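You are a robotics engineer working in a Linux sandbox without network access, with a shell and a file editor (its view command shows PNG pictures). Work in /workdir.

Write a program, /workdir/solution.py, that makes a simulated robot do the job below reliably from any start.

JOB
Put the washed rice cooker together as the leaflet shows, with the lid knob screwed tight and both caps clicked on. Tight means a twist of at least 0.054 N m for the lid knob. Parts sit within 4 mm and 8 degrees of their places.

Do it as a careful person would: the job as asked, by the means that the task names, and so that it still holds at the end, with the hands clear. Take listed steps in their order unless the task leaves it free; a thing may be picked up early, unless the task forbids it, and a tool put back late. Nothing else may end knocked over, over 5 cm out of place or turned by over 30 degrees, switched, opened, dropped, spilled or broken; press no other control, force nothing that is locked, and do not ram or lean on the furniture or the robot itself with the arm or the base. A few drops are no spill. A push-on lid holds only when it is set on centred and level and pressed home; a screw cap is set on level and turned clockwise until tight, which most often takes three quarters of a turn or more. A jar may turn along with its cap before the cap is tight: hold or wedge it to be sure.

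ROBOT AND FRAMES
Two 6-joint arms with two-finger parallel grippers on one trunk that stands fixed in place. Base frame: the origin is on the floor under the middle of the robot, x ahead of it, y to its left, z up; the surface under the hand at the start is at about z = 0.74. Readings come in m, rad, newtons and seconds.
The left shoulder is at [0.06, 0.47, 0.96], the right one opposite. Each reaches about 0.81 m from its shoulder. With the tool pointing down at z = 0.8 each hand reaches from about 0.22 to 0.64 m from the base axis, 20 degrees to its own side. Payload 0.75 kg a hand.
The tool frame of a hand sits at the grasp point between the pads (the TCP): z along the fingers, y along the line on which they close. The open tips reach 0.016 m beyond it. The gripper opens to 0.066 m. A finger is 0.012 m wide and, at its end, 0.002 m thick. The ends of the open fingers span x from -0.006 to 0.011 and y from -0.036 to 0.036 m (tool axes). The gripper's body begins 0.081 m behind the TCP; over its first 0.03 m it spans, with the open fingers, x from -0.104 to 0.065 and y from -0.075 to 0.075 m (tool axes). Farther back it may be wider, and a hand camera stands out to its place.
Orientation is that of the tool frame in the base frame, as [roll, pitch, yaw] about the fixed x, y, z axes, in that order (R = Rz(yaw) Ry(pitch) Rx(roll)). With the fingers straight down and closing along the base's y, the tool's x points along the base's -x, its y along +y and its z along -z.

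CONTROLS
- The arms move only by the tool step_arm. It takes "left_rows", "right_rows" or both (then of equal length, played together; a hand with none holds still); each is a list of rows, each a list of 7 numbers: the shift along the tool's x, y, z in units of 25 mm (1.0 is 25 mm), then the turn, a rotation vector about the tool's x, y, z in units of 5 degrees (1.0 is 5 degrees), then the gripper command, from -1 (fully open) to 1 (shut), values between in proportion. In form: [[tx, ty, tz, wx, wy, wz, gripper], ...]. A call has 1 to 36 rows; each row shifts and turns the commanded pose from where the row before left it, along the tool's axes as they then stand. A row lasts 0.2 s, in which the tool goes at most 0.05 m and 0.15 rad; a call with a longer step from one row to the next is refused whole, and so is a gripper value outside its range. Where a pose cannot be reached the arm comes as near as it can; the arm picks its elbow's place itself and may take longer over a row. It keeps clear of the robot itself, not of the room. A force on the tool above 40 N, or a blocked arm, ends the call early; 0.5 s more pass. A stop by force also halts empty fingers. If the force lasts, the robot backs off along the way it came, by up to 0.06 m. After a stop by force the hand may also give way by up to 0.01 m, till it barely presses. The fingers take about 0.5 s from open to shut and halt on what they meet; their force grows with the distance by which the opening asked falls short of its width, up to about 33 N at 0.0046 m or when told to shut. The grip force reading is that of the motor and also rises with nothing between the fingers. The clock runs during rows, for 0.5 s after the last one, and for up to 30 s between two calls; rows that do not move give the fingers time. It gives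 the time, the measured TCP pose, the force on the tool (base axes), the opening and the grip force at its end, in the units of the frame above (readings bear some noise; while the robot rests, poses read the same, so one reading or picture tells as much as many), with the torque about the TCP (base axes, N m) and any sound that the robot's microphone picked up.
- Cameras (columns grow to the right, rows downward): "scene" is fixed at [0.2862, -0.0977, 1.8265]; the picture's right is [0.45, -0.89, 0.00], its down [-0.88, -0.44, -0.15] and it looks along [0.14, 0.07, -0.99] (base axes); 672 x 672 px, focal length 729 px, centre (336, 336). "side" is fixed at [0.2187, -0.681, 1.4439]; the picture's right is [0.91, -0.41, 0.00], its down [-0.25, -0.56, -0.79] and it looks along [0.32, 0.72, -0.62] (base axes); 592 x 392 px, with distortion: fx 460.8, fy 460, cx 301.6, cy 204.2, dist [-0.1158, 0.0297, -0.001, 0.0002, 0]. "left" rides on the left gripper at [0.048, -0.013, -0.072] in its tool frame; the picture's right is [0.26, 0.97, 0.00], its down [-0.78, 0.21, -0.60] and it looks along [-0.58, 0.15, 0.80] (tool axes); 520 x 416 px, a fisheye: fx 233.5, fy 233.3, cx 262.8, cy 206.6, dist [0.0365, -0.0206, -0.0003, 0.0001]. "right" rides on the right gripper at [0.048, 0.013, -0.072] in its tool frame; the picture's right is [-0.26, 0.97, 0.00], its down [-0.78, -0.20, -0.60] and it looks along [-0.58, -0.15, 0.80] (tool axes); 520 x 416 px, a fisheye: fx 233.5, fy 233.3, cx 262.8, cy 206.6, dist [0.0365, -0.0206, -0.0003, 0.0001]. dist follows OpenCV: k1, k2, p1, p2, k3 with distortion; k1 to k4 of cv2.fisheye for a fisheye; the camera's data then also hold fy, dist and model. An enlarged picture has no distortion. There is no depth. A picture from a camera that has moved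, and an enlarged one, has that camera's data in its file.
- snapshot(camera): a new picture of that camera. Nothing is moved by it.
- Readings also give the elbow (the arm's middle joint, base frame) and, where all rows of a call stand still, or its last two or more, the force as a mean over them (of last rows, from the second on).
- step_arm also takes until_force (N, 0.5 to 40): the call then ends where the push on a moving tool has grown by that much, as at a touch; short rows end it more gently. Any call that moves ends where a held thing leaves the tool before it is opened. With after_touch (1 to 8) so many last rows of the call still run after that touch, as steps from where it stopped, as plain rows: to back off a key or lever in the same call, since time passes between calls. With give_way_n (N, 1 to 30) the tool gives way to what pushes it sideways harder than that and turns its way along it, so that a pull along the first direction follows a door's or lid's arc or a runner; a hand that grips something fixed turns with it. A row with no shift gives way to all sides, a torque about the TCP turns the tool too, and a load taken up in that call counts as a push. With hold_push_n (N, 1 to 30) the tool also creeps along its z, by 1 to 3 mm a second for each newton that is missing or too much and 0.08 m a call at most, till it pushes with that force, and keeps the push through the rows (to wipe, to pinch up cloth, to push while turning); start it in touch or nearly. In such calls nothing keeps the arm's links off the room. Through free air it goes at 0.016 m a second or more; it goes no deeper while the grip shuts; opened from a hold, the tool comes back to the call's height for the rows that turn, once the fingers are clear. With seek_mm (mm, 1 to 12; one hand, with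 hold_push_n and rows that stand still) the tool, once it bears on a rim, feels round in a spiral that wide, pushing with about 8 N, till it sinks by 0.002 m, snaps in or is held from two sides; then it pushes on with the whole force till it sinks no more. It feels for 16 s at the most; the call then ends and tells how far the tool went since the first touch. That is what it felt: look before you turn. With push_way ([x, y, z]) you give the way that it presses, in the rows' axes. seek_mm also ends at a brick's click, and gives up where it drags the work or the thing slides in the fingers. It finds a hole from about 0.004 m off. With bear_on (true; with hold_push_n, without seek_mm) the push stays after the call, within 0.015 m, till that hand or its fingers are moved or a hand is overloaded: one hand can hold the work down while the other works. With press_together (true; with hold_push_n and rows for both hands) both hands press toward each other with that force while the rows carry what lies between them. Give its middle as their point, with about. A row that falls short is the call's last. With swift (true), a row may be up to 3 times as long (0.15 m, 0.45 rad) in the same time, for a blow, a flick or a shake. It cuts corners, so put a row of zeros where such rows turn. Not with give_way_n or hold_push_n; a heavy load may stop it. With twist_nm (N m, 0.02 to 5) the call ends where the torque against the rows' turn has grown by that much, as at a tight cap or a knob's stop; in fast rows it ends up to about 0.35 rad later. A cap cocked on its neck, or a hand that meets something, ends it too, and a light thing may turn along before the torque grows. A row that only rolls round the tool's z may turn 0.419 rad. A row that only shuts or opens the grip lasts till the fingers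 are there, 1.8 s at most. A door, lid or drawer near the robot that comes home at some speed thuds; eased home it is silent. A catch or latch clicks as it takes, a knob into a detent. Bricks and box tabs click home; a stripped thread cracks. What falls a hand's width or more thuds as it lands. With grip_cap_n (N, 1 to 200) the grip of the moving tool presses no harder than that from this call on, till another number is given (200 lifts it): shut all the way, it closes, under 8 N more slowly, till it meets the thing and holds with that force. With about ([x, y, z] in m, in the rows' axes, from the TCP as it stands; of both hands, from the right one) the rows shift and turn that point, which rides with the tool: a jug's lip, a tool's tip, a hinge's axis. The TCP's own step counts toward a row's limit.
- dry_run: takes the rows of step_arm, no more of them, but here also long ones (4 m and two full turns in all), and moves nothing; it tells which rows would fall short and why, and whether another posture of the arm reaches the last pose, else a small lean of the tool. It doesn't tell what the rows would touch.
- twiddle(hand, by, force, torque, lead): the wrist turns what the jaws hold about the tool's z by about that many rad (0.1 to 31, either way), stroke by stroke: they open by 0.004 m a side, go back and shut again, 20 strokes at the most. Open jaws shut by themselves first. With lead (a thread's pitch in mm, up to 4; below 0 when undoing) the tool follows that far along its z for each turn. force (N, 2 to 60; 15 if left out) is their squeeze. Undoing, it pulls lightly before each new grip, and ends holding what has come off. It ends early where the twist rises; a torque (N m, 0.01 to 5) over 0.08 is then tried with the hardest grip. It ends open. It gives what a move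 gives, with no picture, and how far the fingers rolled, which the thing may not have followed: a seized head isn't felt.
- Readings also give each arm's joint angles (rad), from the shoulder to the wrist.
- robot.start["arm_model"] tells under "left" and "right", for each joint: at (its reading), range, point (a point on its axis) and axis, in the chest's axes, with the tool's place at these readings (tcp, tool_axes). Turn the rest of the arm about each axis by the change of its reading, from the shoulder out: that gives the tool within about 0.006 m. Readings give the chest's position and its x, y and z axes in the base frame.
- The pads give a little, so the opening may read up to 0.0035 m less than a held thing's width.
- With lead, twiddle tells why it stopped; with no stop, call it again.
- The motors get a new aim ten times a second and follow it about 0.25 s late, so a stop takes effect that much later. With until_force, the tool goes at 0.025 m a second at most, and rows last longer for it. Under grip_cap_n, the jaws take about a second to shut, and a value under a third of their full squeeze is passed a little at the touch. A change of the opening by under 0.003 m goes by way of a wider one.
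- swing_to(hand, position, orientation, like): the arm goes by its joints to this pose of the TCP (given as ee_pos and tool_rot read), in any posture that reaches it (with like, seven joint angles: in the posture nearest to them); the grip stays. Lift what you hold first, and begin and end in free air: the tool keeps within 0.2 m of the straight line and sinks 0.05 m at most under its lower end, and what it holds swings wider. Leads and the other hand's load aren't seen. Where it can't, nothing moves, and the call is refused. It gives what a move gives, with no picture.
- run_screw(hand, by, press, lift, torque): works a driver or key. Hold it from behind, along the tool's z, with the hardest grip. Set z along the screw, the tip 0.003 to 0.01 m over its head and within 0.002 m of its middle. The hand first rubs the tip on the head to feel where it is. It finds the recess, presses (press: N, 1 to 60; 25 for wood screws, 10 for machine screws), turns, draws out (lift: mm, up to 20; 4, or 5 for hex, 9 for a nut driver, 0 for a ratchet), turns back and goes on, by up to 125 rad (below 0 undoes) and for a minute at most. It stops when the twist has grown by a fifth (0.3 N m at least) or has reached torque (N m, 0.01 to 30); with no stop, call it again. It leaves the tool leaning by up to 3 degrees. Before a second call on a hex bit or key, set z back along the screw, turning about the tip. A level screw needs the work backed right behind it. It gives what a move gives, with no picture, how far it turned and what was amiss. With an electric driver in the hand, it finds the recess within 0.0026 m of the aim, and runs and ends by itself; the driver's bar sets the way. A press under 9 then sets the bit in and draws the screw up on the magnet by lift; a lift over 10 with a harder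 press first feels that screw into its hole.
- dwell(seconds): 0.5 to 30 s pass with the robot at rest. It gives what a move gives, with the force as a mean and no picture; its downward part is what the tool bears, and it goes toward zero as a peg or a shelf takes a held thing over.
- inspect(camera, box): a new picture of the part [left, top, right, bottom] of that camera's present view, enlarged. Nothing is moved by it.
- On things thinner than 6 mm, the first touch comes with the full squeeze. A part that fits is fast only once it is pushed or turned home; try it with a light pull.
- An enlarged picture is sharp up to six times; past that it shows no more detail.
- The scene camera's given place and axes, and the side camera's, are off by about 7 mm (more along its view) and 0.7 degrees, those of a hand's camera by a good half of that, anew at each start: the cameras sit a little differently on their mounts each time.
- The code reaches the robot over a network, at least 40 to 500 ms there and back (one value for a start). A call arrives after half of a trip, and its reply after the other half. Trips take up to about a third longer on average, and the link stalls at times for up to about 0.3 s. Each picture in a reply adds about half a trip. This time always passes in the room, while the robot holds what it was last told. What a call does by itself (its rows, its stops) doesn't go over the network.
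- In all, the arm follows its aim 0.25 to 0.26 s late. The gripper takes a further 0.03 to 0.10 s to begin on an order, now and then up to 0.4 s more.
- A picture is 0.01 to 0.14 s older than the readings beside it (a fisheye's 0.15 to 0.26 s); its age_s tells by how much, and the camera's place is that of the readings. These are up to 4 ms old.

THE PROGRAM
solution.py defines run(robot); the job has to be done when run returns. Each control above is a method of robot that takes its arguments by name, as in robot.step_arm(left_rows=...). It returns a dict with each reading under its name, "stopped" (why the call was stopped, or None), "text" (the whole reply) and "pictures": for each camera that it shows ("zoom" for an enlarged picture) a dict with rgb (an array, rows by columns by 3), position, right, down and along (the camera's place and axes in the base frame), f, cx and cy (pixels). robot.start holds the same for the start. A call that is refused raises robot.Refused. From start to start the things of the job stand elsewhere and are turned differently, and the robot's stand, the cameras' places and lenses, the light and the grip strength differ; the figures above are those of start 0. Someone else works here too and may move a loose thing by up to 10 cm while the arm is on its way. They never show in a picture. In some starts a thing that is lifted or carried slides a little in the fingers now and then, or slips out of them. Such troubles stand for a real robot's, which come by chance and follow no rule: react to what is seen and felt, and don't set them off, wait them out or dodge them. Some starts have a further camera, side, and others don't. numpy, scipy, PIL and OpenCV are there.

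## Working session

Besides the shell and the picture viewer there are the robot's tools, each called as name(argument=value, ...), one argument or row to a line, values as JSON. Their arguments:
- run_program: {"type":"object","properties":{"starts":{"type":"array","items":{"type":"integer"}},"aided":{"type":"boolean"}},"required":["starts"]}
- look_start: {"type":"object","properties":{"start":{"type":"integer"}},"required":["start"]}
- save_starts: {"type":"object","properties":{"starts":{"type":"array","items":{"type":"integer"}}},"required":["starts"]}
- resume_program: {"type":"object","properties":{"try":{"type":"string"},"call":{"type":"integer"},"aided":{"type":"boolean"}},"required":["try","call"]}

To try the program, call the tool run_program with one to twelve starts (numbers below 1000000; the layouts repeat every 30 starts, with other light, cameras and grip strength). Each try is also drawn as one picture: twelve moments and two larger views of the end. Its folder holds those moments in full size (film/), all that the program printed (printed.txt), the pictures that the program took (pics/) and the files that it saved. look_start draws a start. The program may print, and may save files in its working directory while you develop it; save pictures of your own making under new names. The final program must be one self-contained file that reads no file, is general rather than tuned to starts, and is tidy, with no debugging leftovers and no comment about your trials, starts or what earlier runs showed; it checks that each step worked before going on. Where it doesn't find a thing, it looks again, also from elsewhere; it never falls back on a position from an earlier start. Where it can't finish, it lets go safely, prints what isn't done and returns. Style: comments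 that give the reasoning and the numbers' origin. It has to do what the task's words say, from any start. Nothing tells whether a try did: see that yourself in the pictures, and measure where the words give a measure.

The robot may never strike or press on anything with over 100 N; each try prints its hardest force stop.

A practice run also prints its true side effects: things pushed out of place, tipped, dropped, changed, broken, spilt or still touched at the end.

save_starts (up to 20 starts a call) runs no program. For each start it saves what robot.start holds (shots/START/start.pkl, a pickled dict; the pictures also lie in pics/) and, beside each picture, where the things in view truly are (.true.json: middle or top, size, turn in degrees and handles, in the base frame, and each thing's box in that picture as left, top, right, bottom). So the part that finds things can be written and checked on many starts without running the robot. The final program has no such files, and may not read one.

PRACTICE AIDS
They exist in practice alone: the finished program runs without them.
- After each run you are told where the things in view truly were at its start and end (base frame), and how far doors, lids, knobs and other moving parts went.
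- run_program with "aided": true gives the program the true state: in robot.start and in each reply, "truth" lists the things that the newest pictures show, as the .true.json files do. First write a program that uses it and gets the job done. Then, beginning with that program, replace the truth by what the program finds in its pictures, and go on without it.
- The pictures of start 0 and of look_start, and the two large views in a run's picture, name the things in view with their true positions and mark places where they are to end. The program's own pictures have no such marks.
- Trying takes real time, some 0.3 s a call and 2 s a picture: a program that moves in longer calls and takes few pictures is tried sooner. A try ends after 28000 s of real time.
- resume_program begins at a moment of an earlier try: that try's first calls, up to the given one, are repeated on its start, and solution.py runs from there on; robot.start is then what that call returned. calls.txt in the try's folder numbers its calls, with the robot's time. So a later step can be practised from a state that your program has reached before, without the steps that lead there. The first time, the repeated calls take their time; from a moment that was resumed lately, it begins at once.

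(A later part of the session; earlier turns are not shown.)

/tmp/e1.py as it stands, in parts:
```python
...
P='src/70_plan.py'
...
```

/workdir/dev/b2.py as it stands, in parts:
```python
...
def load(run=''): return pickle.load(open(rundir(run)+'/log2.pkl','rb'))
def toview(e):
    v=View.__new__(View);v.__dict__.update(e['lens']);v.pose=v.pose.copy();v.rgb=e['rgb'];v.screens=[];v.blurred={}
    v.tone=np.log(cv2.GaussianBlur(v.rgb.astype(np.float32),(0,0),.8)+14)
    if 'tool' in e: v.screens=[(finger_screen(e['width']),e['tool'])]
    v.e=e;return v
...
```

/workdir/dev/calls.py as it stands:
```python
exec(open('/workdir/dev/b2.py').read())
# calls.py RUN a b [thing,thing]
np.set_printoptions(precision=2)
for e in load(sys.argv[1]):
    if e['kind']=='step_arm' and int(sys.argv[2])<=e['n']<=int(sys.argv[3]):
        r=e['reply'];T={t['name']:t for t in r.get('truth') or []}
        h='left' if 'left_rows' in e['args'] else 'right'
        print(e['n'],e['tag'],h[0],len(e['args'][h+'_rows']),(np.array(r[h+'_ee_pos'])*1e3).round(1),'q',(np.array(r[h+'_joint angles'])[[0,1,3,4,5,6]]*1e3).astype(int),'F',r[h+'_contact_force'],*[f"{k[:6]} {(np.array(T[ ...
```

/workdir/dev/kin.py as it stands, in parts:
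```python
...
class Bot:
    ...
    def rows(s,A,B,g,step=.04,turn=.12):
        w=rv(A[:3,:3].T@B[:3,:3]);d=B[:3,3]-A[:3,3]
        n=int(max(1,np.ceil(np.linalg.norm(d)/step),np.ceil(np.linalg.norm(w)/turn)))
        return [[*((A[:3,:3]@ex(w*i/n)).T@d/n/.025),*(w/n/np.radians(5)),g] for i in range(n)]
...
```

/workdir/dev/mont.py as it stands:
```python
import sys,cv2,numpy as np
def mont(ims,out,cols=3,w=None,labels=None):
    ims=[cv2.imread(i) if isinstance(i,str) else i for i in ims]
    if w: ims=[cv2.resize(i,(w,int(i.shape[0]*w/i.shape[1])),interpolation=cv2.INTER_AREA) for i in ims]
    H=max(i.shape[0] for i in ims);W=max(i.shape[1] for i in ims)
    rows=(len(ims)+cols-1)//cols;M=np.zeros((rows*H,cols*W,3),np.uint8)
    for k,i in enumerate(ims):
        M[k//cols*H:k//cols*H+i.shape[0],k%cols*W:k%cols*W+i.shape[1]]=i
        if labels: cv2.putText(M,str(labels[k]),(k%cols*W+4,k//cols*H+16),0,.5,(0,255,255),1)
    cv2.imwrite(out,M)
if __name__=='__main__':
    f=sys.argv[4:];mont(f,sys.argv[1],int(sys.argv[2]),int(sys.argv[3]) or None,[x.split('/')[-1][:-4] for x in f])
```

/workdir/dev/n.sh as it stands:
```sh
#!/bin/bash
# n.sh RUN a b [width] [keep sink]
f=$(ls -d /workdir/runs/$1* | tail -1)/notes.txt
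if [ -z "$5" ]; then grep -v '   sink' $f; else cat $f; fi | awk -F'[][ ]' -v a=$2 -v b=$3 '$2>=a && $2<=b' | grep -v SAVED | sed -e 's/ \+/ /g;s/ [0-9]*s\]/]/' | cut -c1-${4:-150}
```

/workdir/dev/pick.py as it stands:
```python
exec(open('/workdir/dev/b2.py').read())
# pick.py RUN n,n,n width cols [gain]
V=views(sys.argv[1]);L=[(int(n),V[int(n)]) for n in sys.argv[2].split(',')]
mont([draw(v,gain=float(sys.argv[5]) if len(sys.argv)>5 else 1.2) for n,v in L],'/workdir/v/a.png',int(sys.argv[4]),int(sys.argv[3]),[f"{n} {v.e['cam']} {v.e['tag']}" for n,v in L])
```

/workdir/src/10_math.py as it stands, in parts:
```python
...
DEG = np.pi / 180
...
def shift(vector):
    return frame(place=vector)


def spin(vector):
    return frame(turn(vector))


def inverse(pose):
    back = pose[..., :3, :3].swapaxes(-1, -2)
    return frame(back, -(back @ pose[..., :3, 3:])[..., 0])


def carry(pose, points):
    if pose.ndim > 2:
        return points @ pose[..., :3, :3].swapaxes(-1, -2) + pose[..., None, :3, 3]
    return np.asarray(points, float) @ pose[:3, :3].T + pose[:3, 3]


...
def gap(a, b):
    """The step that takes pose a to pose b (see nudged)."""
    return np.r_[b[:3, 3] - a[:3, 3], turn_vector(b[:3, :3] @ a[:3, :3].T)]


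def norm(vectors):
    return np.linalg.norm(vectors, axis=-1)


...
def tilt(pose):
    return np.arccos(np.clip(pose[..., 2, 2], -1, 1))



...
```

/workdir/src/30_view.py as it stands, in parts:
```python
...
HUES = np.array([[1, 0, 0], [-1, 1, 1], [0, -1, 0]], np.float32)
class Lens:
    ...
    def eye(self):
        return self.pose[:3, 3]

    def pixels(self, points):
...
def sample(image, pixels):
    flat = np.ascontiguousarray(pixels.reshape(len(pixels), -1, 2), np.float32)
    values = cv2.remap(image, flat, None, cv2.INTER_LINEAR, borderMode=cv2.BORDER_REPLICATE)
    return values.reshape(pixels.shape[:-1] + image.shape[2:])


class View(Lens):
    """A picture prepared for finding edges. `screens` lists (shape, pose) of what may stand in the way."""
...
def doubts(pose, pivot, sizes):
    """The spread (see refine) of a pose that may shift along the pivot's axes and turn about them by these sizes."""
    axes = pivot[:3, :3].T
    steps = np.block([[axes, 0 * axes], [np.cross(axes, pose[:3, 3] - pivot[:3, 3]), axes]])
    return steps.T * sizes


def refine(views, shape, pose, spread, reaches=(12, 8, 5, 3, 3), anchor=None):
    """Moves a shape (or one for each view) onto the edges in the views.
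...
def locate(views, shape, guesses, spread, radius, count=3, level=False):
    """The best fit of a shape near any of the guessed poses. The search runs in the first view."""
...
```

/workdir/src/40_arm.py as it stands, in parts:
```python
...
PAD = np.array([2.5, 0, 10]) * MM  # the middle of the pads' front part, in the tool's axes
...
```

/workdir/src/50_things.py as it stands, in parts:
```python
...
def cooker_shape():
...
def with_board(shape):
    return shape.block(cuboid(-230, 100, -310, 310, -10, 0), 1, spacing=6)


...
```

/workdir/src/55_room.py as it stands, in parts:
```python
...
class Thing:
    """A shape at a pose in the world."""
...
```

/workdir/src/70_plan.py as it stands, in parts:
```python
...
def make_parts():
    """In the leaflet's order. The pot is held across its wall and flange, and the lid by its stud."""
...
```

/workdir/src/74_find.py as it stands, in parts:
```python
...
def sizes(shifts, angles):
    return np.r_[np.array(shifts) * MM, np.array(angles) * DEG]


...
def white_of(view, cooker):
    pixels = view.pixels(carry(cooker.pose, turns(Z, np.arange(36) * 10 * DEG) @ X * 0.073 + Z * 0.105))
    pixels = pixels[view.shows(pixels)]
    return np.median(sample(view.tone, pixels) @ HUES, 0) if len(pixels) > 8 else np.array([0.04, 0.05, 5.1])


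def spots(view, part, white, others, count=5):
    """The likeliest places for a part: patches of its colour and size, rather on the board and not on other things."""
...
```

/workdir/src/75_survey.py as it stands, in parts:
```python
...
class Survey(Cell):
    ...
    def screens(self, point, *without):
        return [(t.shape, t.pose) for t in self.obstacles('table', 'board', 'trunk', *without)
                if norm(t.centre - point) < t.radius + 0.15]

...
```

```bash
cd /workdir && cat > dev/t_spots.py <<'E'
exec(open('/workdir/dev/b2.py').read())
import os
TN={'lid':'cooker lid','paddle':'rice paddle'}
parts=make_parts();ck=cooker_shape();fx=with_board(cooker_shape())
cache='/workdir/dev/poses.pkl';P=pickle.load(open(cache,'rb')) if os.path.exists(cache) else {}
def shot(n):
    s=pickle.load(open(f'/workdir/shots/{n}/start.pkl','rb'));v=View(s['pictures']['scene'])
    T={t['name']:t for t in json.load(open(f'/workdir/shots/{n}/pics/000_scene.true.json'))['things']}
    c=np.r_[np.array(T['rice cooker']['centre'][:2])+[.015,-.011],.75]
    if n not in P:
        f=locate([v],ck,[shift(c)],[.02]*3+[.01,.01,.05],.03,level=True);f=refine([v],fx,f.pose,[.02]*3+[.01,.01,.05],(5,3,3));P[n]=f.pose
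    v.pose=inverse(P[n])@v.pose
    return v,T,c
shots=sorted(int(d) for d in os.listdir('/workdir/shots'))
if __name__=='__main__' and len(sys.argv)>1:
  for name in sys.argv[1].split(','):
    part=next(p for p in parts if p.name==name);ranks=[];rows=[]
    for n in shots:
        v,T,c=shot(n);t=T.get(TN.get(name,name))
        if not t: continue
        w=white_of(v,Thing('cooker',ck,np.eye(4)));b=np.array(t['box']);m=(b[:2]+b[2:])/2-.5
        col=np.median(sample(v.tone,m+np.array([(i,j) for i in(-1,0,1) for j in(-1,0,1)],float))@HUES-w,0)
        if np.hypot(*col[:2])<.1 and col[2]<-.6 and name not in('lid knob','inner pot'): continue
        S=spots(v,part,w,[Thing('cooker',ck,np.eye(4))]);true=np.array(t['centre'])-c
        r=next((i for i,s in enumerate(S) if norm((s-true)[:2])<max(.015,.4*part.radius)),9);ranks.append(r);rows.append((n,r,col))
    print(name,len(ranks),np.bincount(ranks))
    print(' '.join(f'{n}:r{r}{(c*100).round().astype(int)}' for n,r,c in rows if r>0))
    C=np.array([c for _,_,c in rows]);print('pct',(np.percentile(C,[0,5,50,95,100],axis=0).T*100).round().tolist())
  pickle.dump(P,open(cache,'wb'))
E
ulimit -v 3500000; timeout 560 python3 dev/t_spots.py 'switch cap,drip cup,vent cap,paddle holder,lid knob'
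```

```text
Traceback (most recent call last):
  File "/workdir/dev/t_spots.py", line 21, in <module>
    w=white_of(v,Thing('cooker',ck,np.eye(4)));b=np.array(t['box']);m=(b[:2]+b[2:])/2-.5
                                                          ~^^^^^^^
KeyError: 'box'
```

```bash
cd /workdir && sed -i "s/if not t: continue/if not t or 'box' not in t: continue/" dev/t_spots.py; ulimit -v 3500000; timeout 560 python3 dev/t_spots.py 'switch cap,drip cup,vent cap,paddle holder,lid knob'
```

```text
Traceback (most recent call last):
  File "/workdir/dev/t_spots.py", line 19, in <module>
    v,T,c=shot(n);t=T.get(TN.get(name,name))
          ~~~~^^^
  File "/workdir/dev/t_spots.py", line 9, in shot
    c=np.r_[np.array(T['rice cooker']['centre'][:2])+[.015,-.011],.75]
                     ~^^^^^^^^^^^^^^^
KeyError: 'rice cooker'
```

```bash
cd /workdir && python3 - <<'E'
import json,os
for n in sorted(int(d) for d in os.listdir('shots')):
    T={t['name']:t for t in json.load(open(f'shots/{n}/pics/000_scene.true.json'))['things']}
    if 'rice cooker' not in T: print(n,list(T))
E
python3 - <<'E'
s=open('/workdir/dev/t_spots.py').read()
s=s.replace("    c=np.r_[np.array(T['rice cooker']","    if 'rice cooker' not in T: return v,{},None\n    c=np.r_[np.array(T['rice cooker']")
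open('/workdir/dev/t_spots.py','w').write(s)
E
ulimit -v 3500000; timeout 560 python3 dev/t_spots.py 'switch cap,drip cup,vent cap,paddle holder,lid knob'
```

```text
219 ['inner pot', 'steam basket', 'cooker lid', 'drip cup', 'paddle holder', 'rice paddle', 'lid knob', 'vent cap', 'switch cap', 'brown carton back bottom flap', 'brown carton back wall', 'brown carton front bottom flap', 'brown carton left bottom flap', 'brown carton back top flap', 'brown carton', 'walnut board']
switch cap 78 [76  0  0  0  1  0  0  0  0  1]
92:r4[ 41   2 -42] 235:r9[ 45   1 -34]
pct [[41.0, 45.0, 68.0, 123.0, 148.0], [-1.0, 1.0, 3.0, 11.0, 17.0], [-194.0, -162.0, -62.0, -33.0, -11.0]]
drip cup 74 [65  4  0  1  0  0  0  0  0  4]
7:r9[  1  -1 -45] 8:r1[-4 -5  4] 31:r1[  -7   -9 -155] 92:r9[-4 -5  2] 201:r3[-4 -5  6] 222:r9[-20 -12 -84] 224:r1[ -6  -8 -14] 229:r1[-5 -5  2] 233:r9[-23 -14 -59]
pct [[-44.0, -33.0, -15.0, -4.0, 1.0], [-26.0, -23.0, -13.0, -5.0, -1.0], [-184.0, -122.0, -44.0, 2.0, 6.0]]
vent cap 72 [70  2]
6:r1[  40   28 -159] 210:r1[ 27  24 -10]
pct [[27.0, 41.0, 53.0, 72.0, 79.0], [24.0, 27.0, 41.0, 73.0, 111.0], [-159.0, -106.0, -34.0, -17.0, 2.0]]
paddle holder 78 [73  2  0  0  0  0  0  0  0  3]
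0:r9[ -9  28 -90] 11:r9[-27  60 -20] 206:r1[-10  14 -28] 210:r1[ -19   45 -131] 225:r9[-27  51 -72]
pct [[-44.0, -28.0, -18.0, -9.0, -9.0], [14.0, 15.0, 34.0, 67.0, 85.0], [-151.0, -108.0, -46.0, -19.0, 12.0]]
lid knob 79 [36 15  5  3  1  0  0  0  0 19]
0:r9[  1   0 -53] 3:r1[  4   3 -85] 4:r1[   3    0 -101] 5:r1[   4    2 -147] 7:r9[   3    1 -151] 10:r1[  2   2 -61] 12:r1[   3    1 -117] 13:r9[  1   0 -48] 14:r1[   3    0 -143] 15:r3[  1   1 -72] 18:r4[   3    1 -135] 19:r9[  1   2 -62] 21:r9[  2   0 -59] 23:r1[   2    2 -137] 25:r9[   2    1 -107] 26:r9[   4    2 -154] 27:r1[  2  -1 -31] 30:r9[   4    4 -109] 31:r9[   4   -1 -162] 32:r9[   6    5 -151] 34:r2[  3   2 -94] 35:r9[   5    3 -147] 36:r9[ 1  1 -7] 37:r2[   3    3 -139] 38:r1[  1   0 -25] 92:r9[   5    3 -139] 201:r1[  1   0 -42] 205:r9[   3    2 -165] 210:r9[  3   1 -44] 215:r1[   2    1 -101] 216:r9[ 0  0 12] 217:r9[   6    6 -141] 220:r1[  3   0 -96] 222:r9[   5    5 -117] 223:r1[  3   0 -74] 224:r2[   2    1 -133] 225:r2[  2   2 -92] 229:r3[  1   0 -62] 233:r2[   3    4 -148] 234:r3[   2    2 -118] 235:r9[   5    3 -148] 236:r1[   3    1 -148] 237:r1[  2   1 -41]
pct [[-0.0, 1.0, 2.0, 5.0, 7.0], [-2.0, -1.0, 1.0, 4.0, 6.0], [-165.0, -152.0, -85.0, -35.0, 12.0]]
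```

```bash
cd /workdir && cat > /tmp/a.py <<'E'
import sys;sys.argv=sys.argv[:1]
exec(open('/workdir/dev/t_spots.py').read())
ims=[];L=[]
for n,name in ((235,'switch cap'),(7,'drip cup'),(222,'drip cup'),(233,'drip cup'),(201,'drip cup'),(0,'paddle holder'),(11,'paddle holder'),(225,'paddle holder'),(216,'lid knob'),(36,'lid knob')):
    v,T,c=shot(n);b=np.array(T[name]['box']);m=(b[:2]+b[2:])//2
    ims.append(cv2.resize(v.rgb[max(m[1]-45,0):m[1]+45,max(m[0]-45,0):m[0]+45,::-1],(270,270),interpolation=cv2.INTER_CUBIC));L.append(f'{n} {name}')
mont(ims,'/workdir/v/a.png',5,270,L)
E
python3 /tmp/a.py
```

```text
(no output)
```

View /workdir/v/a.png

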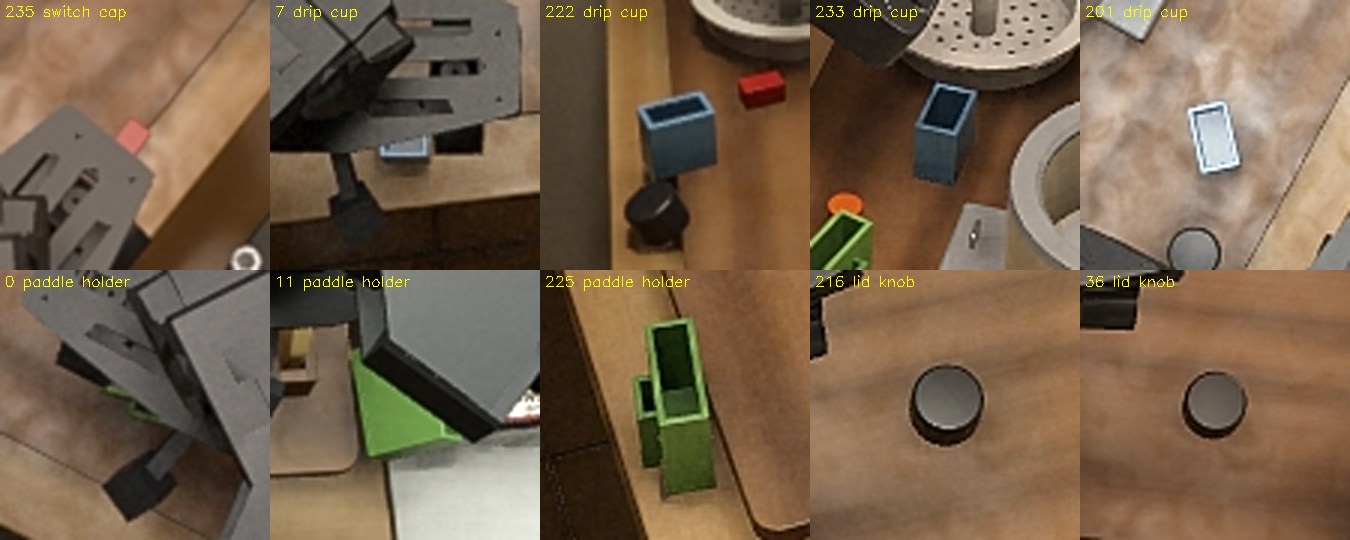

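View /workdir/shots/219/pics/000_scene.png

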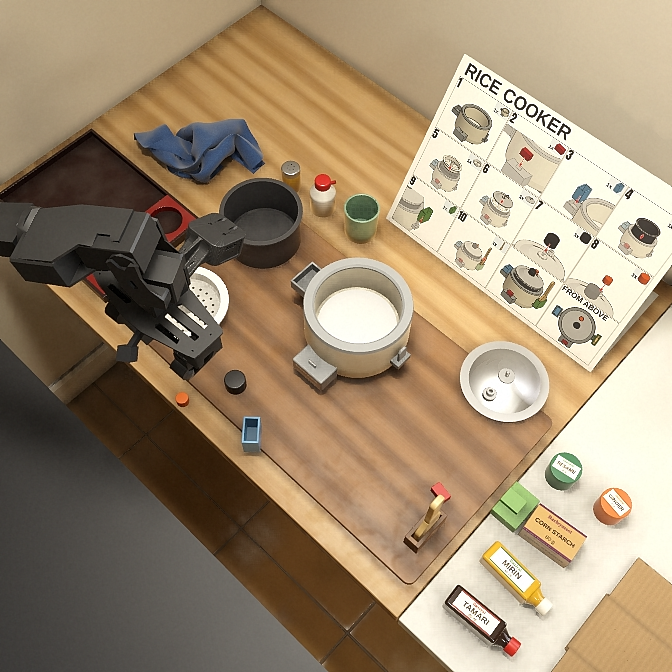

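```bash
cd /workdir && cat > /tmp/a.py <<'E'
import sys;sys.argv=sys.argv[:1]
exec(open('/workdir/dev/t_spots.py').read())
for n,name in ((222,'drip cup'),(233,'drip cup'),(225,'paddle holder')):
    v,T,c=shot(n);part=next(p for p in parts if p.name==name);w=white_of(v,Thing('cooker',ck,np.eye(4)))
    print(n,'eye',v.eye*1e3,'fit-c',gap(shift(c),P[n])*1e3,'true',(np.array(T[name]['centre'])-c)*1e3,np.array(spots(v,part,w,[Thing('cooker',ck,np.eye(4))]))[:2]*1e3)
E=np.array([[*(shot(n)[0].eye*1e3),shot(n)[0].focal[0]] for n in shots if n in P]);print(np.percentile(E,[0,10,50,90,100],axis=0))
print([(n,(gap(shift(shot(n)[2]),P[n])*1e3).round().astype(int)[:3].tolist()) for n in P if norm(gap(shift(shot(n)[2]),P[n])[:2])>.025])
E
python3 /tmp/a.py
```

```text
222 eye [-228.3 -787.9  623.3] fit-c [-3.8  0.4 -1.8 -0.7  6.3  6.8] true [-228.   72.   19.] [[-226.    88.    22.8]
 [-228.    48.    22.8]]
233 eye [ 109.2 -972.   948.7] fit-c [-3.6  5.1 14.2  5.4 17.2 -4.2] true [-140.  107.   19.] [[-144.   126.    22.8]
 [-140.    88.    22.8]]
225 eye [ -369.8 -1027.2   859.1] fit-c [-11.5   9.1  -9.4  -0.6   3.3  10.9] true [-248. -242.   11.] [[-250.  -264.    25.2]
 [ 172.   180.    25.2]]
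[[ -622.4 -1027.2   623.3   576.8]
 [ -489.5  -234.6  1011.2   624.9]
 [ -304.     33.4  1052.2   699. ]
 [   57.1   221.3  1380.6   923.2]
 [  175.2   275.2  1417.4   923.2]]
[]
```

```bash
cd /workdir && cat > /tmp/a.py <<'E'
import sys;sys.argv=sys.argv[:1]
exec(open('/workdir/dev/t_spots.py').read())
R=[]
for n in shots:
    p=pickle.load(open(f'/workdir/shots/{n}/start.pkl','rb'))['pictures'];e=np.array(p['scene']['position']);d=e-[.5,.05,.75]
    R.append((round(np.degrees(np.arctan2(d[2],norm(d[:2])))),n,(e*100).round().astype(int).tolist(),round(p['scene']['f']),p['scene'].get('dist') is not None,'side' in p))
R.sort();print(R[:16]);print([r[0] for r in R]);print(sum(r[4] for r in R),sum(r[5] for r in R))
for d in sorted(glob.glob('/workdir/runs/03[4-9]*/start.pkl')):
    p=pickle.load(open(d,'rb'))['pictures'];e=np.array(p['scene']['position'])-[.5,.05,.75];print(d.split('/')[3],round(np.degrees(np.arctan2(e[2],norm(e[:2])))),end='; ')
E
python3 /tmp/a.py
```

```text
[(36, 222, [29, -78, 137], 589, False, True), (39, 225, [20, -97, 160], 923, False, True), (44, 233, [63, -92, 171], 865, False, True), (63, 218, [19, -45, 188], 739, False, True), (64, 219, [10, -33, 189], 832, False, True), (65, 228, [5, 18, 176], 734, False, True), (66, 5, [4, 14, 179], 768, False, True), (66, 33, [-10, 10, 212], 923, False, True), (66, 34, [-4, 24, 205], 923, False, True), (66, 213, [-10, 14, 212], 923, False, True), (66, 216, [6, 15, 176], 779, False, True), (66, 232, [5, 1, 178], 654, False, True), (67, 12, [17, -23, 178], 716, False, True), (67, 212, [-5, -1, 209], 923, False, True), (67, 214, [8, 11, 174], 712, False, True), (67, 215, [9, 21, 179], 700, False, True)]
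[36, 39, 44, 63, 64, 65, 66, 66, 66, 66, 66, 66, 67, 67, 67, 67, 68, 69, 69, 69, 70, 70, 70, 71, 71, 71, 71, 71, 72, 72, 72, 73, 73, 73, 73, 73, 73, 74, 74, 74, 74, 74, 74, 75, 75, 75, 75, 75, 76, 76, 76, 76, 76, 76, 76, 76, 76, 76, 76, 76, 77, 77, 77, 77, 77, 77, 77, 78, 78, 79, 80, 80, 80, 81, 81, 81, 81, 83, 83, 85]
0 80
034_start2 76; 035_start2 76; 035_start3 76; 035_start4 69; 035_start5 66; 036_start32 72; 036_start33 66; 036_start34 66; 036_start35 72; 037_start60 74; 037_start62 72; 037_start64 65; 037_start66 76; 038_start2 76; 038_start3 76; 039_start101 68; 039_start103 75; 039_start91 75; 039_start92 81; 039_start93 67; 039_start97 68; 039_start98 78; 039_start99 77; 
```

```bash
cd /workdir && for p in "switch cap" "drip cup" "inner pot" "steam basket" "lid \[" "lid knob" "vent cap" "paddle holder" "paddle \["; do echo -n "$p: "; grep -h "search $p" runs/03[5-9]*/notes.txt | grep -v "346\.\|348\." | awk '{print $NF}' | sort -n | uniq -c | awk '{printf "%s%s ", $2, ($1>1?"x"$1:"")}'; echo; done
cat > /tmp/a.py <<'E'
import sys;sys.argv=sys.argv[:1]
exec(open('/workdir/dev/t_spots.py').read())
g=np.stack(np.meshgrid(np.arange(-.225,-.12,.002),np.arange(-.12,.12,.002),0.),-1)[:,:,0];R=[]
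for n in P:
    v,T,c=shot(n);w=white_of(v,Thing('cooker',ck,np.eye(4)));h=(sample(v.tone,v.pixels(g))@HUES-w).reshape(-1,3)
    h=h[(h[:,0]>.06)&(h[:,1]>.03)];R.append([*np.median(h,0),*np.percentile(h[:,0]-1.5*h[:,1],[50,90])])
print(np.percentile(R,[0,10,50,90,100],axis=0).T*100)
E
python3 /tmp/a.py
```

```text
switch cap: 0.57 0.6x2 0.61x2 0.62 0.65x2 0.68 0.73 0.74x5 0.75 0.78x3 0.79x2 0.8 
drip cup: 0.0x3 0.01x2 0.08x2 0.1 0.13 0.29 0.4 0.46x2 0.5 0.56 0.58 0.61 0.63 0.66 0.67 0.68 
inner pot: 0.4x2 0.41x4 0.42 0.43 0.44x2 0.45 0.46x2 
steam basket: 0.49x3 0.5 0.52x3 0.53x3 0.55x3 0.56 
lid \[: 0.42 0.46x2 0.47x2 0.48x2 0.49x4 0.5 0.54x2 0.58 
lid knob: 0.02 0.1 0.11 0.12 0.13 0.16 0.17x2 0.28 0.51 0.53 0.54 0.56x4 0.57x7 0.58x2 0.59x2 0.61x2 0.62 0.67 0.68x2 
vent cap: 0.0 0.03x2 0.05 0.07 0.1 0.11 0.13 0.14x3 0.15x4 0.17 0.37 0.47 0.51 0.57 0.59 0.6x3 0.61 0.64 0.65x2 0.67x4 0.68x4 0.69x2 0.72x2 0.75 
paddle holder: 0.49x2 0.5 0.52 0.53 0.54 0.55 0.56 0.57 0.58x3 0.59x2 0.6 0.65 
paddle \[: 0.1x3 0.11x5 0.12x10 0.13x13 0.14x7 0.15x10 0.16x9 0.17x8 0.18x7 0.19x6 0.2x3 0.21x3 0.23 0.24 0.25 0.26x3 0.27x4 0.28x4 0.29x4 0.3x8 0.32x5 0.33 0.34x2 0.35x7 0.38 0.39 0.4x2 0.41x4 0.43x3 0.45x2 0.46x9 0.47 0.48x3 0.49 0.52 
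[[ 14.8  17.   19.3  23.2  30.5]
 [ 11.2  13.8  17.3  21.7  36.7]
 [-68.2 -51.8 -39.9 -33.4   3.3]
 [-24.9  -9.7  -6.7  -3.9   0.2]
 [-18.   -5.1  -2.3  -0.1   4.6]]
```

```bash
cd /workdir && bash dev/n.sh 039_start98 308 390 130 | grep -v "pad \[" | head -30; grep "TURNED\|CENTRED\|strokes\|TROUBLE\|>>" runs/039_start98/notes.txt | sed -n '8,75p' | sed -e 's/ \+/ /g;s/ [0-9]*s\]/]/' | cut -c1-110
```

```text
[308] check steam basket 0.49 [ 0.3 0. 0. 1.2 -0.6 -0. ]
[308] ===== steam basket Lw16:52@45>52@-44
[311] look steam basket 0.5 458 [-0.3 0.1 0.1 0.4 0.2 0. ]
[315] pick miss [-0.4 0.8 -1.9 9.5 -4.3 1.9]
[322] held 0.33 162 0.52 89 [ -4.6 -0.6 -6.1 -8.1 648.7 -70.2]
[322] base inner pot 0.25 222 [-0. -0. -0.7 -1.1 -3.2 -0. ]
[322] room [-0. 0. 0.] free -8.1 elbow 0.84
[322] TROUBLE the steam basket has turned too far in the fingers
[330] cooker 0.56 [ 3.4 -0.1 -0. -0. -0. 4.7]
[332] search steam basket [-138. 230. 21.6] 0.49
[332] ===== steam basket Lw16:52@45>52@-44
[335] look steam basket 0.53 439 [-0.1 0.2 0.3 1. 0.4 0. ]
[342] pick miss [-1.2 0.8 -1.1 9.9 1.8 2.4]
[350] held 0.33 160 0.52 87 [ -5. -0.4 -6. -9.3 621.6 -71.5]
[350] base inner pot 0.25 224 [ 0.1 -0.2 -0.6 -3.3 -4.5 -0. ]
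[350] room [0. 0. 0.] free -8.0 elbow 0.83
[350] TROUBLE the steam basket has turned too far in the fingers
[353] >> stopped in row 7 (left hand): the force on the tool passed its limit at 40 N (the readings are from after the stop); the 
[357] cooker 0.56 [ 3.4 -0.1 -0. -0. -0. 4.8]
[359] search steam basket [-132. 236. 21.6] 0.49
[359] ===== steam basket Lw16:52@-104>52@-59
[361] look steam basket 0.53 171 [-0.2 0. 0.3 -6.8 5.1 0. ]
[365] pick miss [-0.6 -0.2 -1.6 -1.5 5.5 -2.2]
[373] held 0.55 153 0.55 153 [-0.5 0.1 0.5 -4.8 16.6 -5.9]
[373] base inner pot 0.0 0 [0. 0. 0. 0. 0. 0.]
[373] room [0.2 0.2 0.2] free 14.9 elbow 0.74
[375] peck 0 [0. 0.] hover [ 0.2 -0.6 -27.6 -2.2 -4.2 1.9]
[386] look steam basket 0.47 171 [ -0.1 -1. 0.8 -21. -7.7 -0. ]
[386] FIT steam basket True set()
[386] truth steam basket steam bas [622. 4. 867.] y-53.0 t0; rice cook [605. 15. 802.] y-90.0 t0;
[322] TROUBLE the steam basket has turned too far in the fingers
[350] TROUBLE the steam basket has turned too far in the fingers
[353] >> stopped in row 7 (left hand): the force on the tool passed its limit at 40 N (the readings are from a
[455] strokes left 7 -47.14285714285714 lean 54.999999999999986
[522] TURNED [-330.4 1.5 331.9 5. ] centre [-1.2 -0.5]
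[522] strokes left 7 -47.14285714285714 lean 54.999999999999986
[594] TURNED [-331. 0.7 663.6 5.7] centre [-2. 1.4]
[594] strokes left 7 -47.14285714285714 lean 54.999999999999986
[669] TURNED [-329.8 -0.8 992.7 4.9] centre [ 0.5 -1.6]
[669] strokes left 2 -46.165276062640466 lean 54.999999999999986
[690] TURNED [ -92.5 -3.6 1081.5 1.3] centre [-1.2 1.9]
[690] strokes left 1 -14.999999999999998 lean 54.999999999999986
[704] TURNED [ -15.3 -15.5 1081.3 -14.2] centre [0.2 0.4]
[704] strokes left 1 22.20913700322801 lean 54.999999999999986
[718] TURNED [ 23. 22.7 1080.9 8.5] centre [-0. 1.8]
[718] strokes left 1 -8.460108365753308 lean 54.999999999999986
[732] TURNED [ -8.1 -2.2 1086.9 6.3] centre [0.3 0.3]
[732] strokes left 1 -14.999999999999998 lean 54.999999999999986
[745] TURNED [ -14.7 -14.6 1087. -8.3] centre [-0. -0.7]
[745] strokes left 1 16.258421159633475 lean 54.999999999999986
[759] TURNED [ 16.7 17. 1087.3 8.7] centre [0.4 1. ]
[759] strokes left 1 -8.74534787794758 lean 54.999999999999986
[774] TURNED [ -8.1 -2.1 1093.2 6.6] centre [ 0.9 -0. ]
[774] strokes left 1 -14.999999999999998 lean 54.999999999999986
[788] TURNED [ -14.8 -14.7 1093.4 -8. ] centre [-0.4 -0.7]
[788] strokes left 1 16.045811609515987 lean 54.999999999999986
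[802] TURNED [ 15.9 16.2 1093.7 8.2] centre [-0. 0.5]
[802] strokes left 1 -8.171850628055648 lean 54.999999999999986
[816] TURNED [ -7.9 -1.2 1100.3 6.9] centre [0.5 0.1]
[816] strokes left 1 -14.999999999999998 lean 54.999999999999986
[833] TURNED [ -15.6 -15.7 1100.3 -8.8] centre [-1.9 0.3]
[833] strokes left 1 16.7758143514961 lean 54.999999999999986
[846] TURNED [ 16.8 17. 1100.5 8.2] centre [-0.5 0.1]
[846] strokes left 1 -8.219899904405155 lean 54.999999999999986
[859] TURNED [ -7.3 -2.1 1105.7 6.1] centre [-0.1 -0.3]
[859] strokes left 1 -14.999999999999998 lean 54.999999999999986
[875] TURNED [ -14.7 -15.4 1105.1 -9.2] centre [-0.9 -0.3]
[875] strokes left 1 17.232024755183268 lean 54.999999999999986
[888] TURNED [ 17.2 17.1 1105. 7.9] centre [0.6 1. ]
[888] TROUBLE the knob would not come tight with the lid in place
[892] strokes left 1 -8.07948100956916 lean 54.999999999999986
[907] TURNED [ -8.3 -2.4 1110.9 5.7] centre [-0.4 0.3]
[907] strokes left 1 -15.466147469153453 lean 54.999999999999986
[921] TURNED [ -16. -16.3 1110.6 -10.5] centre [ 0.3 -0.5]
[921] strokes left 1 18.546327467098 lean 54.999999999999986
[935] TURNED [ 18.8 18.7 1110.6 8.2] centre [ 1.2 -0.2]
[935] strokes left 1 -8.186616786316883 lean 54.999999999999986
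[949] TURNED [ -7.6 -1.7 1116.5 6.4] centre [ 0.6 -0.7]
[949] strokes left 1 -18.227952841492204 lean 54.999999999999986
[965] TURNED [ -18.6 -18.4 1116.7 -12. ] centre [-0.2 -0.9]
[965] strokes left 1 19.954593363701502 lean 54.999999999999986
[979] TURNED [ 19.5 19.6 1116.8 7.6] centre [0.4 0.2]
[979] strokes left 1 -7.6263793574061465 lean 54.999999999999986
[997] TURNED [ -7.4 -4.2 1120. 3.5] centre [1.3 0.3]
[997] strokes left 1 4.536388227347732 lean 54.999999999999986
[1010] TURNED [ 4.7 4.9 1120.2 8.3] centre [-0.1 -0.3]
[1010] strokes left 1 -8.332859567376017 lean 54.999999999999986
[1027] TURNED [ -7.7 -1.1 1126.8 7.2] centre [0.3 0.2]
[1027] strokes left 1 -23.38768426887536 lean 54.999999999999986
[1043] TURNED [ -23.4 -23.5 1126.7 -16.2] centre [-0. -0.5]
[1043] strokes left 1 24.24574198781055 lean 54.999999999999986
[1056] TURNED [ 25. 25. 1126.7 8.8] centre [0.3 0.4]
[1056] strokes left 1 -8.768334135408265 lean 54.999999999999986
[1069] TURNED [ -8.2 -2.4 1132.5 6.4] centre [-0.3 0.4]
[1069] strokes left 1 -26.26580590944844 lean 54.999999999999986
[1082] TURNED [ -25.6 -25.9 1132.2 -19.5] centre [ 0.4 -0.9]
[1082] strokes left 1 27.5060770058101 lean 54.999999999999986
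[1096] TURNED [ 27.2 27.2 1132.2 7.7] centre [-0.3 1.6]
```

```bash
cd /workdir && bash dev/n.sh 039_start98 690 790 400 | grep "TURNED\|truth\|push\|turn pad" | sed -e 's/steam bas.*rice/rice/' | cut -c1-170; cat runs/039_start98/printed.txt | tail -12 | cut -c1-300
```

```text
[690] TURNED [ -92.5 -3.6 1081.5 1.3] centre [-1.2 1.9]
[690] truth lid knob [618. 6. 908.] y84.0 t0; cooker li [618. 6. 889.] y-88.0 t0; rice cook [605. 15. 802.] y-90.0 t0;
[698] push pad [ 2.8 1. 166.3] w 30.8 gf 24 F [-2.5 2.5 7.7] M [ 7. 18. 7.]
[699] turn pad [ 4. 0.6 166.2] w 30.8 gf 24 F [-9.6 6. 4.8] M [ 4. -31. 17.]
[704] TURNED [ -15.3 -15.5 1081.3 -14.2] centre [0.2 0.4]
[704] truth lid knob [620. 5. 908.] y69.0 t0; cooker li [620. 5. 889.] y-104.0 t0; rice cook [605. 15. 802.] y-90.0 t0;
[713] push pad [ 3.4 -0.8 165.8] w 31.2 gf 24 F [ 2.9 -1.6 3.7] M [ 9. 17. -11.]
[714] turn pad [ 3.7 1.7 165.9] w 31.0 gf 24 F [-8.8 9.3 1.2] M [-26. -2. -13.]
[718] TURNED [ 23. 22.7 1080.9 8.5] centre [-0. 1.8]
[718] truth lid knob [619. 6. 908.] y91.0 t0; cooker li [619. 6. 889.] y-81.0 t0; rice cook [605. 15. 802.] y-90.0 t0;
[726] push pad [ 4.3 -0.3 166.7] w 30.4 gf 24 F [-5.8 5.8 10.1] M [-11. -24. 0.]
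[727] turn pad [ 4.4 0.2 166.6] w 30.2 gf 24 F [-7.9 5.1 8.2] M [ -3. -19. 17.]
[732] TURNED [ -8.1 -2.2 1086.9 6.3] centre [0.3 0.3]
[732] truth lid knob [620. 4. 908.] y89.0 t0; cooker li [620. 4. 889.] y-83.0 t0; rice cook [605. 15. 802.] y-90.0 t0;
[740] push pad [ 4.3 -0.1 165.9] w 31.0 gf 24 F [-3.5 2.7 7.1] M [ 4. 16. 4.]
[741] turn pad [ 3.5 -0.4 165.9] w 31.0 gf 24 F [-9.7 6.4 4.7] M [ -3. -19. 15.]
[745] TURNED [ -14.7 -14.6 1087. -8.3] centre [-0. -0.7]
[745] truth lid knob [619. 4. 908.] y75.0 t0; cooker li [619. 4. 889.] y-98.0 t0; rice cook [605. 15. 802.] y-90.0 t0;
[754] push pad [ 3. -0.9 165.1] w 31.0 gf 24 F [-2.8 2.1 1.3] M [-15. -17. 5.]
[755] turn pad [ 4. 1. 165.1] w 31.0 gf 24 F [-7.5 7.2 0.3] M [-5. 6. -2.]
[759] TURNED [ 16.7 17. 1087.3 8.7] centre [0.4 1. ]
[759] truth lid knob [620. 5. 908.] y91.0 t0; cooker li [620. 5. 889.] y-81.0 t0; rice cook [605. 15. 802.] y-90.0 t0;
[767] push pad [ 4.7 0.6 166.6] w 30.6 gf 23 F [-6.4 5.8 9.6] M [ -9. -22. -5.]
[768] turn pad [ 4.3 0.6 166.3] w 30.2 gf 24 F [-8.4 6.2 7.4] M [ -6. -24. 20.]
[774] TURNED [ -8.1 -2.1 1093.2 6.6] centre [ 0.9 -0. ]
[774] truth lid knob [620. 4. 908.] y89.0 t0; cooker li [620. 4. 889.] y-83.0 t0; rice cook [605. 15. 802.] y-90.0 t0;
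[782] push pad [ 5.3 0.5 166.3] w 31.0 gf 24 F [-5.6 5.1 6.6] M [ -2. -17. 4.]
[783] turn pad [ 3.9 -1.2 166.5] w 31.0 gf 24 F [-9.2 6.3 5.1] M [ -7. -17. 14.]
[788] TURNED [ -14.8 -14.7 1093.4 -8. ] centre [-0.4 -0.7]
[788] truth lid knob [619. 3. 908.] y75.0 t0; cooker li [619. 3. 889.] y-98.0 t0; rice cook [605. 15. 802.] y-90.0 t0;
switch cap: something is in the way.
switch cap: the switch cap has turned too far in the fingers.
switch cap: no way to take the switch cap to its place.
switch cap: no way to take the switch cap to its place.
switch cap: no way to take the switch cap to its place.
switch cap: no way to take the switch cap to its place.
switch cap: no way to take the switch cap to its place.
steam basket: the steam basket has turned too far in the fingers.
steam basket: the steam basket has turned too far in the fingers.
lid knob: the knob would not come tight with the lid in place.
Not done: switch cap.
```

```bash
cd /workdir && for r in 039_start91 039_start93 039_start97 039_start99 039_start101 038_start2 038_start3; do echo $r; grep "TURNED\|strokes" runs/$r/notes.txt | sed -e 's/ \+/ /g;s/ [0-9]*s\]/]/' | awk '/strokes/{l=$NF} /TURNED/{sub(/centre.*/,"");sub(/.*TURNED/,"");printf "%s L%d;", $0, l}' | cut -c60-700; echo; done; python3 dev/pick.py 039_start98 321,322,349,350 400 4
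```

```text
039_start91
 [-329.6 -4.2 980.5 -5.8]  L50; [-105.2 -7.7 1077.9 -13.5]  L50; [ 21.8 22.3 1078.4 8.7]  L50; [ -9.3 -8.5 1079.2 0.2]  L50; [-118.7 -113.7 1084.2 -113.5]  L50; [ 120.3 117.2 1081.2 5.1]  L50; [ -5. -3.1 1083. 1.9]  L50;

039_start93
 [-329.8 -1.8 987.4 1.9]  L19; [ -97.8 -5.4 1079.8 -3.5]  L19; [ -14.1 -14.1 1079.7 -17.6]  L19; [ 25.1 25.3 1079.9 7.6]  L19; [ -7.5 -7.4 1080.1 0.3]  L19;

039_start97
50; [-330. -4.6 979.4 -10.5]  L50; [-105.7 -6.2 1078.9 -16.7]  L50; [ 24.9 25.3 1079.3 8.6]  L50; [ -8.9 -5.6 1082.6 3. ]  L50; [ -93.6 -95.2 1081. -92.2]  L50; [ 98.7 88.1 1070.4 -3. ]  L50; [ 10.7 10.6 1070.3 7.6]  L50; [ -7.6 -2.4 1075.5 5.3]  L50; [ -15.4 -9.7 1081.2 -4.5]  L50; [ 12.7 12.7 1081.3 8.2]  L50; [ -8.4 -7.3 1082.4 0.9]  L50;

039_start99
; [-331.4 -3.3 983.3 -7.4]  L50; [-102.5 -3.4 1082.5 -10.7]  L50; [ -14.6 -11.9 1085.1 -22.6]  L50; [ 30.6 28. 1082.5 5.4]  L50; [ -4.8 -2.8 1084.4 2.5]  L50; [ -15. -15.5 1083.9 -13. ]  L50; [ 21.3 20.9 1083.5 7.9]  L50; [ -7.9 -6.3 1085.1 1.6]  L50; [ 96.9 66. 1054.1 67.6]  L50; [ 29.6 -1.8 1022.8 65.9]  L50; [ -61.9 -0.7 1084. 65.2]  L50; [ -15. -13.5 1085.4 51.7]  L50; [ 46.3 44.9 1084.1 96.6]  L50; [ -6.5 -3.2 1087.4 93.4]  L50; [ -14.7 -15.1 1087. 78.3]  L50; [ 20. 19.5 1086.5 97.9]  L50; [ -8. -6.1 1088.5 91.8]  L50; [ -91.8 -88.1 1092.1 3.7]  L50; [ 4.4 4. 1091.7 7.6]  L50; [ -7.5 -5.9 1093.3 1.7]  L50;

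039_start101
0; [-329.3 -5.3 972. -15.7]  L50; [-114. -7. 1079. -22.7]  L50; [ 30. 30.1 1079.2 7.4]  L50; [ -7.4 -7.3 1079.3 0.2]  L50; [ 100. 100.8 1080.1 99.1]  L50; [ -8.8 -7.7 1081.3 91.4]  L50; [ -90.8 -86.6 1085.5 4.8]  L50; [ -4.4 -4.4 1085.5 0.4]  L50;

038_start2

038_start3
```

View /workdir/v/a.png

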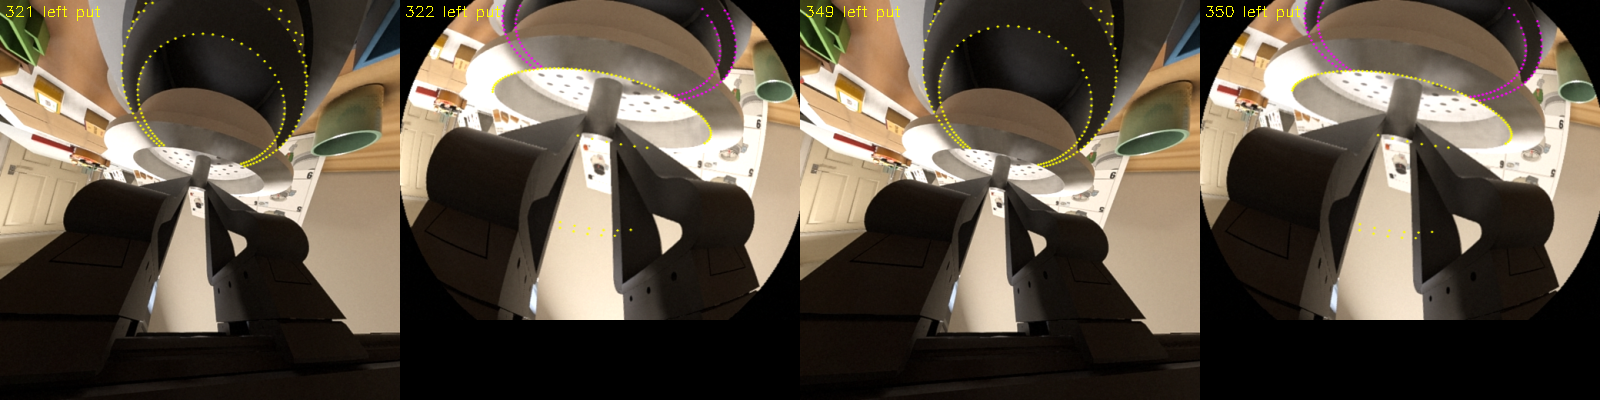

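```bash
cd /workdir && python3 dev/calls.py 039_start98 315 354 "steam basket" | sed -e 's/q \[.*\] F/F/' | awk 'NR<6||NR>24' | cut -c1-130; grep -h ">> stopped" runs/039_start98/notes.txt | cut -c1-420; cat dev/t_held.py | head -40;  grep -h " held " runs/03[6-9]*/notes.txt | sed -e 's/\[ */[/g;s/ \+/ /g' | awk '{gsub(/[][]/,""); if ($12>150||$12<-150) print}' | cut -c1-90
```

```text
315 pick l 3 [466.1 234.3 788.1] F [-1.7, 1.1, 1.3] steam  [469 229 768] y-90 t0 
316 pick l 2 [466.6 234.2 788.2] F [-1.2, 0.6, 2.1] steam  [470 228 768] y-90 t0 
317 pick l 7 [465.8 234.6 815.1] F [4.3, -4.7, -4.9] steam  [470 229 795] y-90 t0 
318 put l 27 [621.4  15.2 935.9] F [1.2, -1.5, 2.2] steam  [622   5 917] y-180 t1 
319 put l 3 [621.1  14.7 931.4] F [1.3, -1.9, 2.4] steam  [621   5 912] y-180 t1 
346 put l 4 [621.9  16.9 927.4] F [1.1, -1.8, 1.4] steam  [622   7 909] y174 t1 
347 put l 3 [621.2  15.3 921.2] F [-10.4, 8.4, -1.1] steam  [621   6 903] y174 t1 
348 put l 3 [622.1  13.5 924.5] F [-1.0, 0.2, -0.2] steam  [622   4 906] y174 t0 
351 put l 9 [620.2  14.9 954.3] F [0.6, 0.9, -4.4] steam  [620   5 936] y174 t1 
352 put l 32 [465.  230.2 819.9] F [-4.4, 4.6, 2.7] steam  [475 230 806] y-94 t35 
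353 put l 7 [465.  228.7 813.6] F [-2.1, 1.2, 5.9] steam  [475 230 800] y-93 t36 
354 put l 2 [465.  228.6 813.7] F [-1.8, 1.7, 3.0] steam  [483 240 768] y-99 t0 
[353 547s]    >> stopped in row 7 (left hand): the force on the tool passed its limit at 40 N (the readings are from after the stop); the commanded pose is now the measured one stopped in row 7 (left hand): the force on the tool passed its limit at 40 N (the readings are from after the stop); the commanded pose is now the measured one
exec(open('/workdir/dev/b2.py').read())
V=views('037_start66');v=V[508] if 508 in V and not V[508].fisheye else V[509]
print([ (n,V[n].fisheye) for n in V if 500<n<512])
P={p.name:p for p in make_parts()};h=P['paddle holder']
# candidate grasp: closing along X, lean 37
best=[]
for g in h.grasps[:,0][h.widths>0.05]:
    pose=v.e['tool']@inverse(g)
    if tilt(pose)<0.4:
        pads=v.e['tool']@shift(PAD)
        f=refine([v],h.shape,pose,doubts(pose,pads,sizes([1.5,.4,1.5],[2,5,2])),(20,14,9,6,4,3))
        print(round(tilt(pose)/DEG),round(heading(pose[:3,0])/DEG),round(f.score,2),f.count,round(tilt(f.pose)/DEG,1),f.pose[:3,3]*1e3)
        best.append(f)
best.sort(key=lambda f:tilt(f.pose))
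a=best[0];b=max(best,key=lambda f:f.score)
mont([draw(v,[(Shape().block(cuboid(0,1,0,1,0,1)),np.eye(4))],gain=1.6),draw(v,[(h.shape,a.pose)],gain=1.6),draw(v,[(h.shape,b.pose)],gain=1.6)],'/workdir/v/a.png',3,620,['raw','unslid %.2f'%a.score,'best %.2f'%b.score])
592 1259s >> stopped in row 3 (left hand): the held thing left the tool; the commanded pos
592 1259s TROUBLE stopped in row 3 (left hand): the held thing left the tool; the commande
766 1667s >> stopped in row 21 (left hand): the held thing left the tool; the commanded po
766 1667s TROUBLE stopped in row 21 (left hand): the held thing left the tool; the command
825 1867s >> stopped in row 22 (left hand): the held thing left the tool; the commanded po
825 1867s TROUBLE stopped in row 22 (left hand): the held thing left the tool; the command
86 154s held 0.9 83 0.88 119 1.3 0.5 1.3 -2.7 155.2 -2. 
143 224s held 0.3 138 0.46 142 -2.5 0.2 -2.8 18.8 -284.8 21.1
322 492s held 0.33 162 0.52 89 -4.6 -0.6 -6.1 -8.1 648.7 -70.2
350 537s held 0.33 160 0.52 87 -5. -0.4 -6. -9.3 621.6 -71.5
```

```bash
cd /workdir && cat > /tmp/a.py <<'E'
exec(open('/workdir/dev/b2.py').read())
ck=cooker_shape();cap=make_parts()[0]
for run in ('039_start98','039_start93','039_start91','039_start97','039_start99','039_start101','037_start64','037_start66'):
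    L=load(run);tt=None;last=None;out=[]
    for i,e in enumerate(L):
        if e['kind']=='step_arm':
            T={t['name']:t for t in e['reply'].get('truth') or []}
            tt=T.get('rice cooker',{}).get('tilt');cz=T.get('switch cap',{}).get('centre',[0,0,0])[2]
        if e['kind']=='view' and e['tag']=='put' and e['lens']['fisheye'] and .79<cz<.812 and norm(carry(e['tool'],PAD)[:2]-[-.096,0])<.01 and e['n']<420:
            vs=[toview(L[i-1]),toview(e)];fits=[]
            for v in vs: v.screens.append((cap.shape,shift(carry(e['tool'],PAD)-Z*.0105)))
            for a in (0,5,10):
                pivot=shift(-X*.038)@spin(-Y*a*DEG);g=pivot@shift(X*.038)
                fits.append(refine(vs,ck,g,doubts(g,pivot,sizes([2,2,.5],[.5,4,1.5])),(14,9,6,4,3)))
            f=max(fits,key=lambda f:f.score)
            print(run,e['n'],'true',tt,cz,[(round(f.score,2),round(tilt(f.pose)/DEG,1)) for f in fits],'pad in cooker',carry(inverse(f.pose)@e['tool'],PAD)*1e3)
E
timeout 500 python3 /tmp/a.py
```

```text
039_start98 121 true 11 0.797 [(np.float64(0.28), np.float64(0.1)), (np.float64(0.2), np.float64(5.5)), (np.float64(0.42), np.float64(10.8))] pad in cooker [-88.1   0.5  62.9]
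039_start93 126 true 2 0.808 [(np.float64(0.4), np.float64(1.5)), (np.float64(0.42), np.float64(2.0)), (np.float64(0.14), np.float64(10.7))] pad in cooker [-93.    1.2  64.3]
039_start93 262 true 0 0.807 [(np.float64(0.38), np.float64(0.2)), (np.float64(0.27), np.float64(5.5)), (np.float64(0.15), np.float64(11.5))] pad in cooker [-100.5    1.1   60.6]
039_start91 100 true 0 0.804 [(np.float64(0.51), np.float64(0.1)), (np.float64(0.19), np.float64(5.3)), (np.float64(0.19), np.float64(11.9))] pad in cooker [-96.2   0.9  57.2]
039_start97 99 true 2 0.801 [(np.float64(0.31), np.float64(0.6)), (np.float64(0.27), np.float64(1.6)), (np.float64(0.11), np.float64(10.5))] pad in cooker [-97.7  -0.4  53.5]
039_start99 99 true 0 0.803 [(np.float64(0.48), np.float64(0.1)), (np.float64(0.09), np.float64(5.3)), (np.float64(0.11), np.float64(11.2))] pad in cooker [-97.1  -0.7  54.5]
039_start101 100 true 0 0.802 [(np.float64(0.45), np.float64(0.4)), (np.float64(0.17), np.float64(3.1)), (np.float64(0.21), np.float64(9.0))] pad in cooker [-94.   -0.6  55.1]
037_start64 98 true 0 0.802 [(np.float64(0.43), np.float64(0.2)), (np.float64(0.17), np.float64(3.3)), (np.float64(0.17), np.float64(10.4))] pad in cooker [-95.9  -0.1  56.5]
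037_start66 102 true 0 0.808 [(np.float64(0.44), np.float64(0.4)), (np.float64(0.11), np.float64(4.9)), (np.float64(0.09), np.float64(10.8))] pad in cooker [-99.4   1.3  62.6]
```

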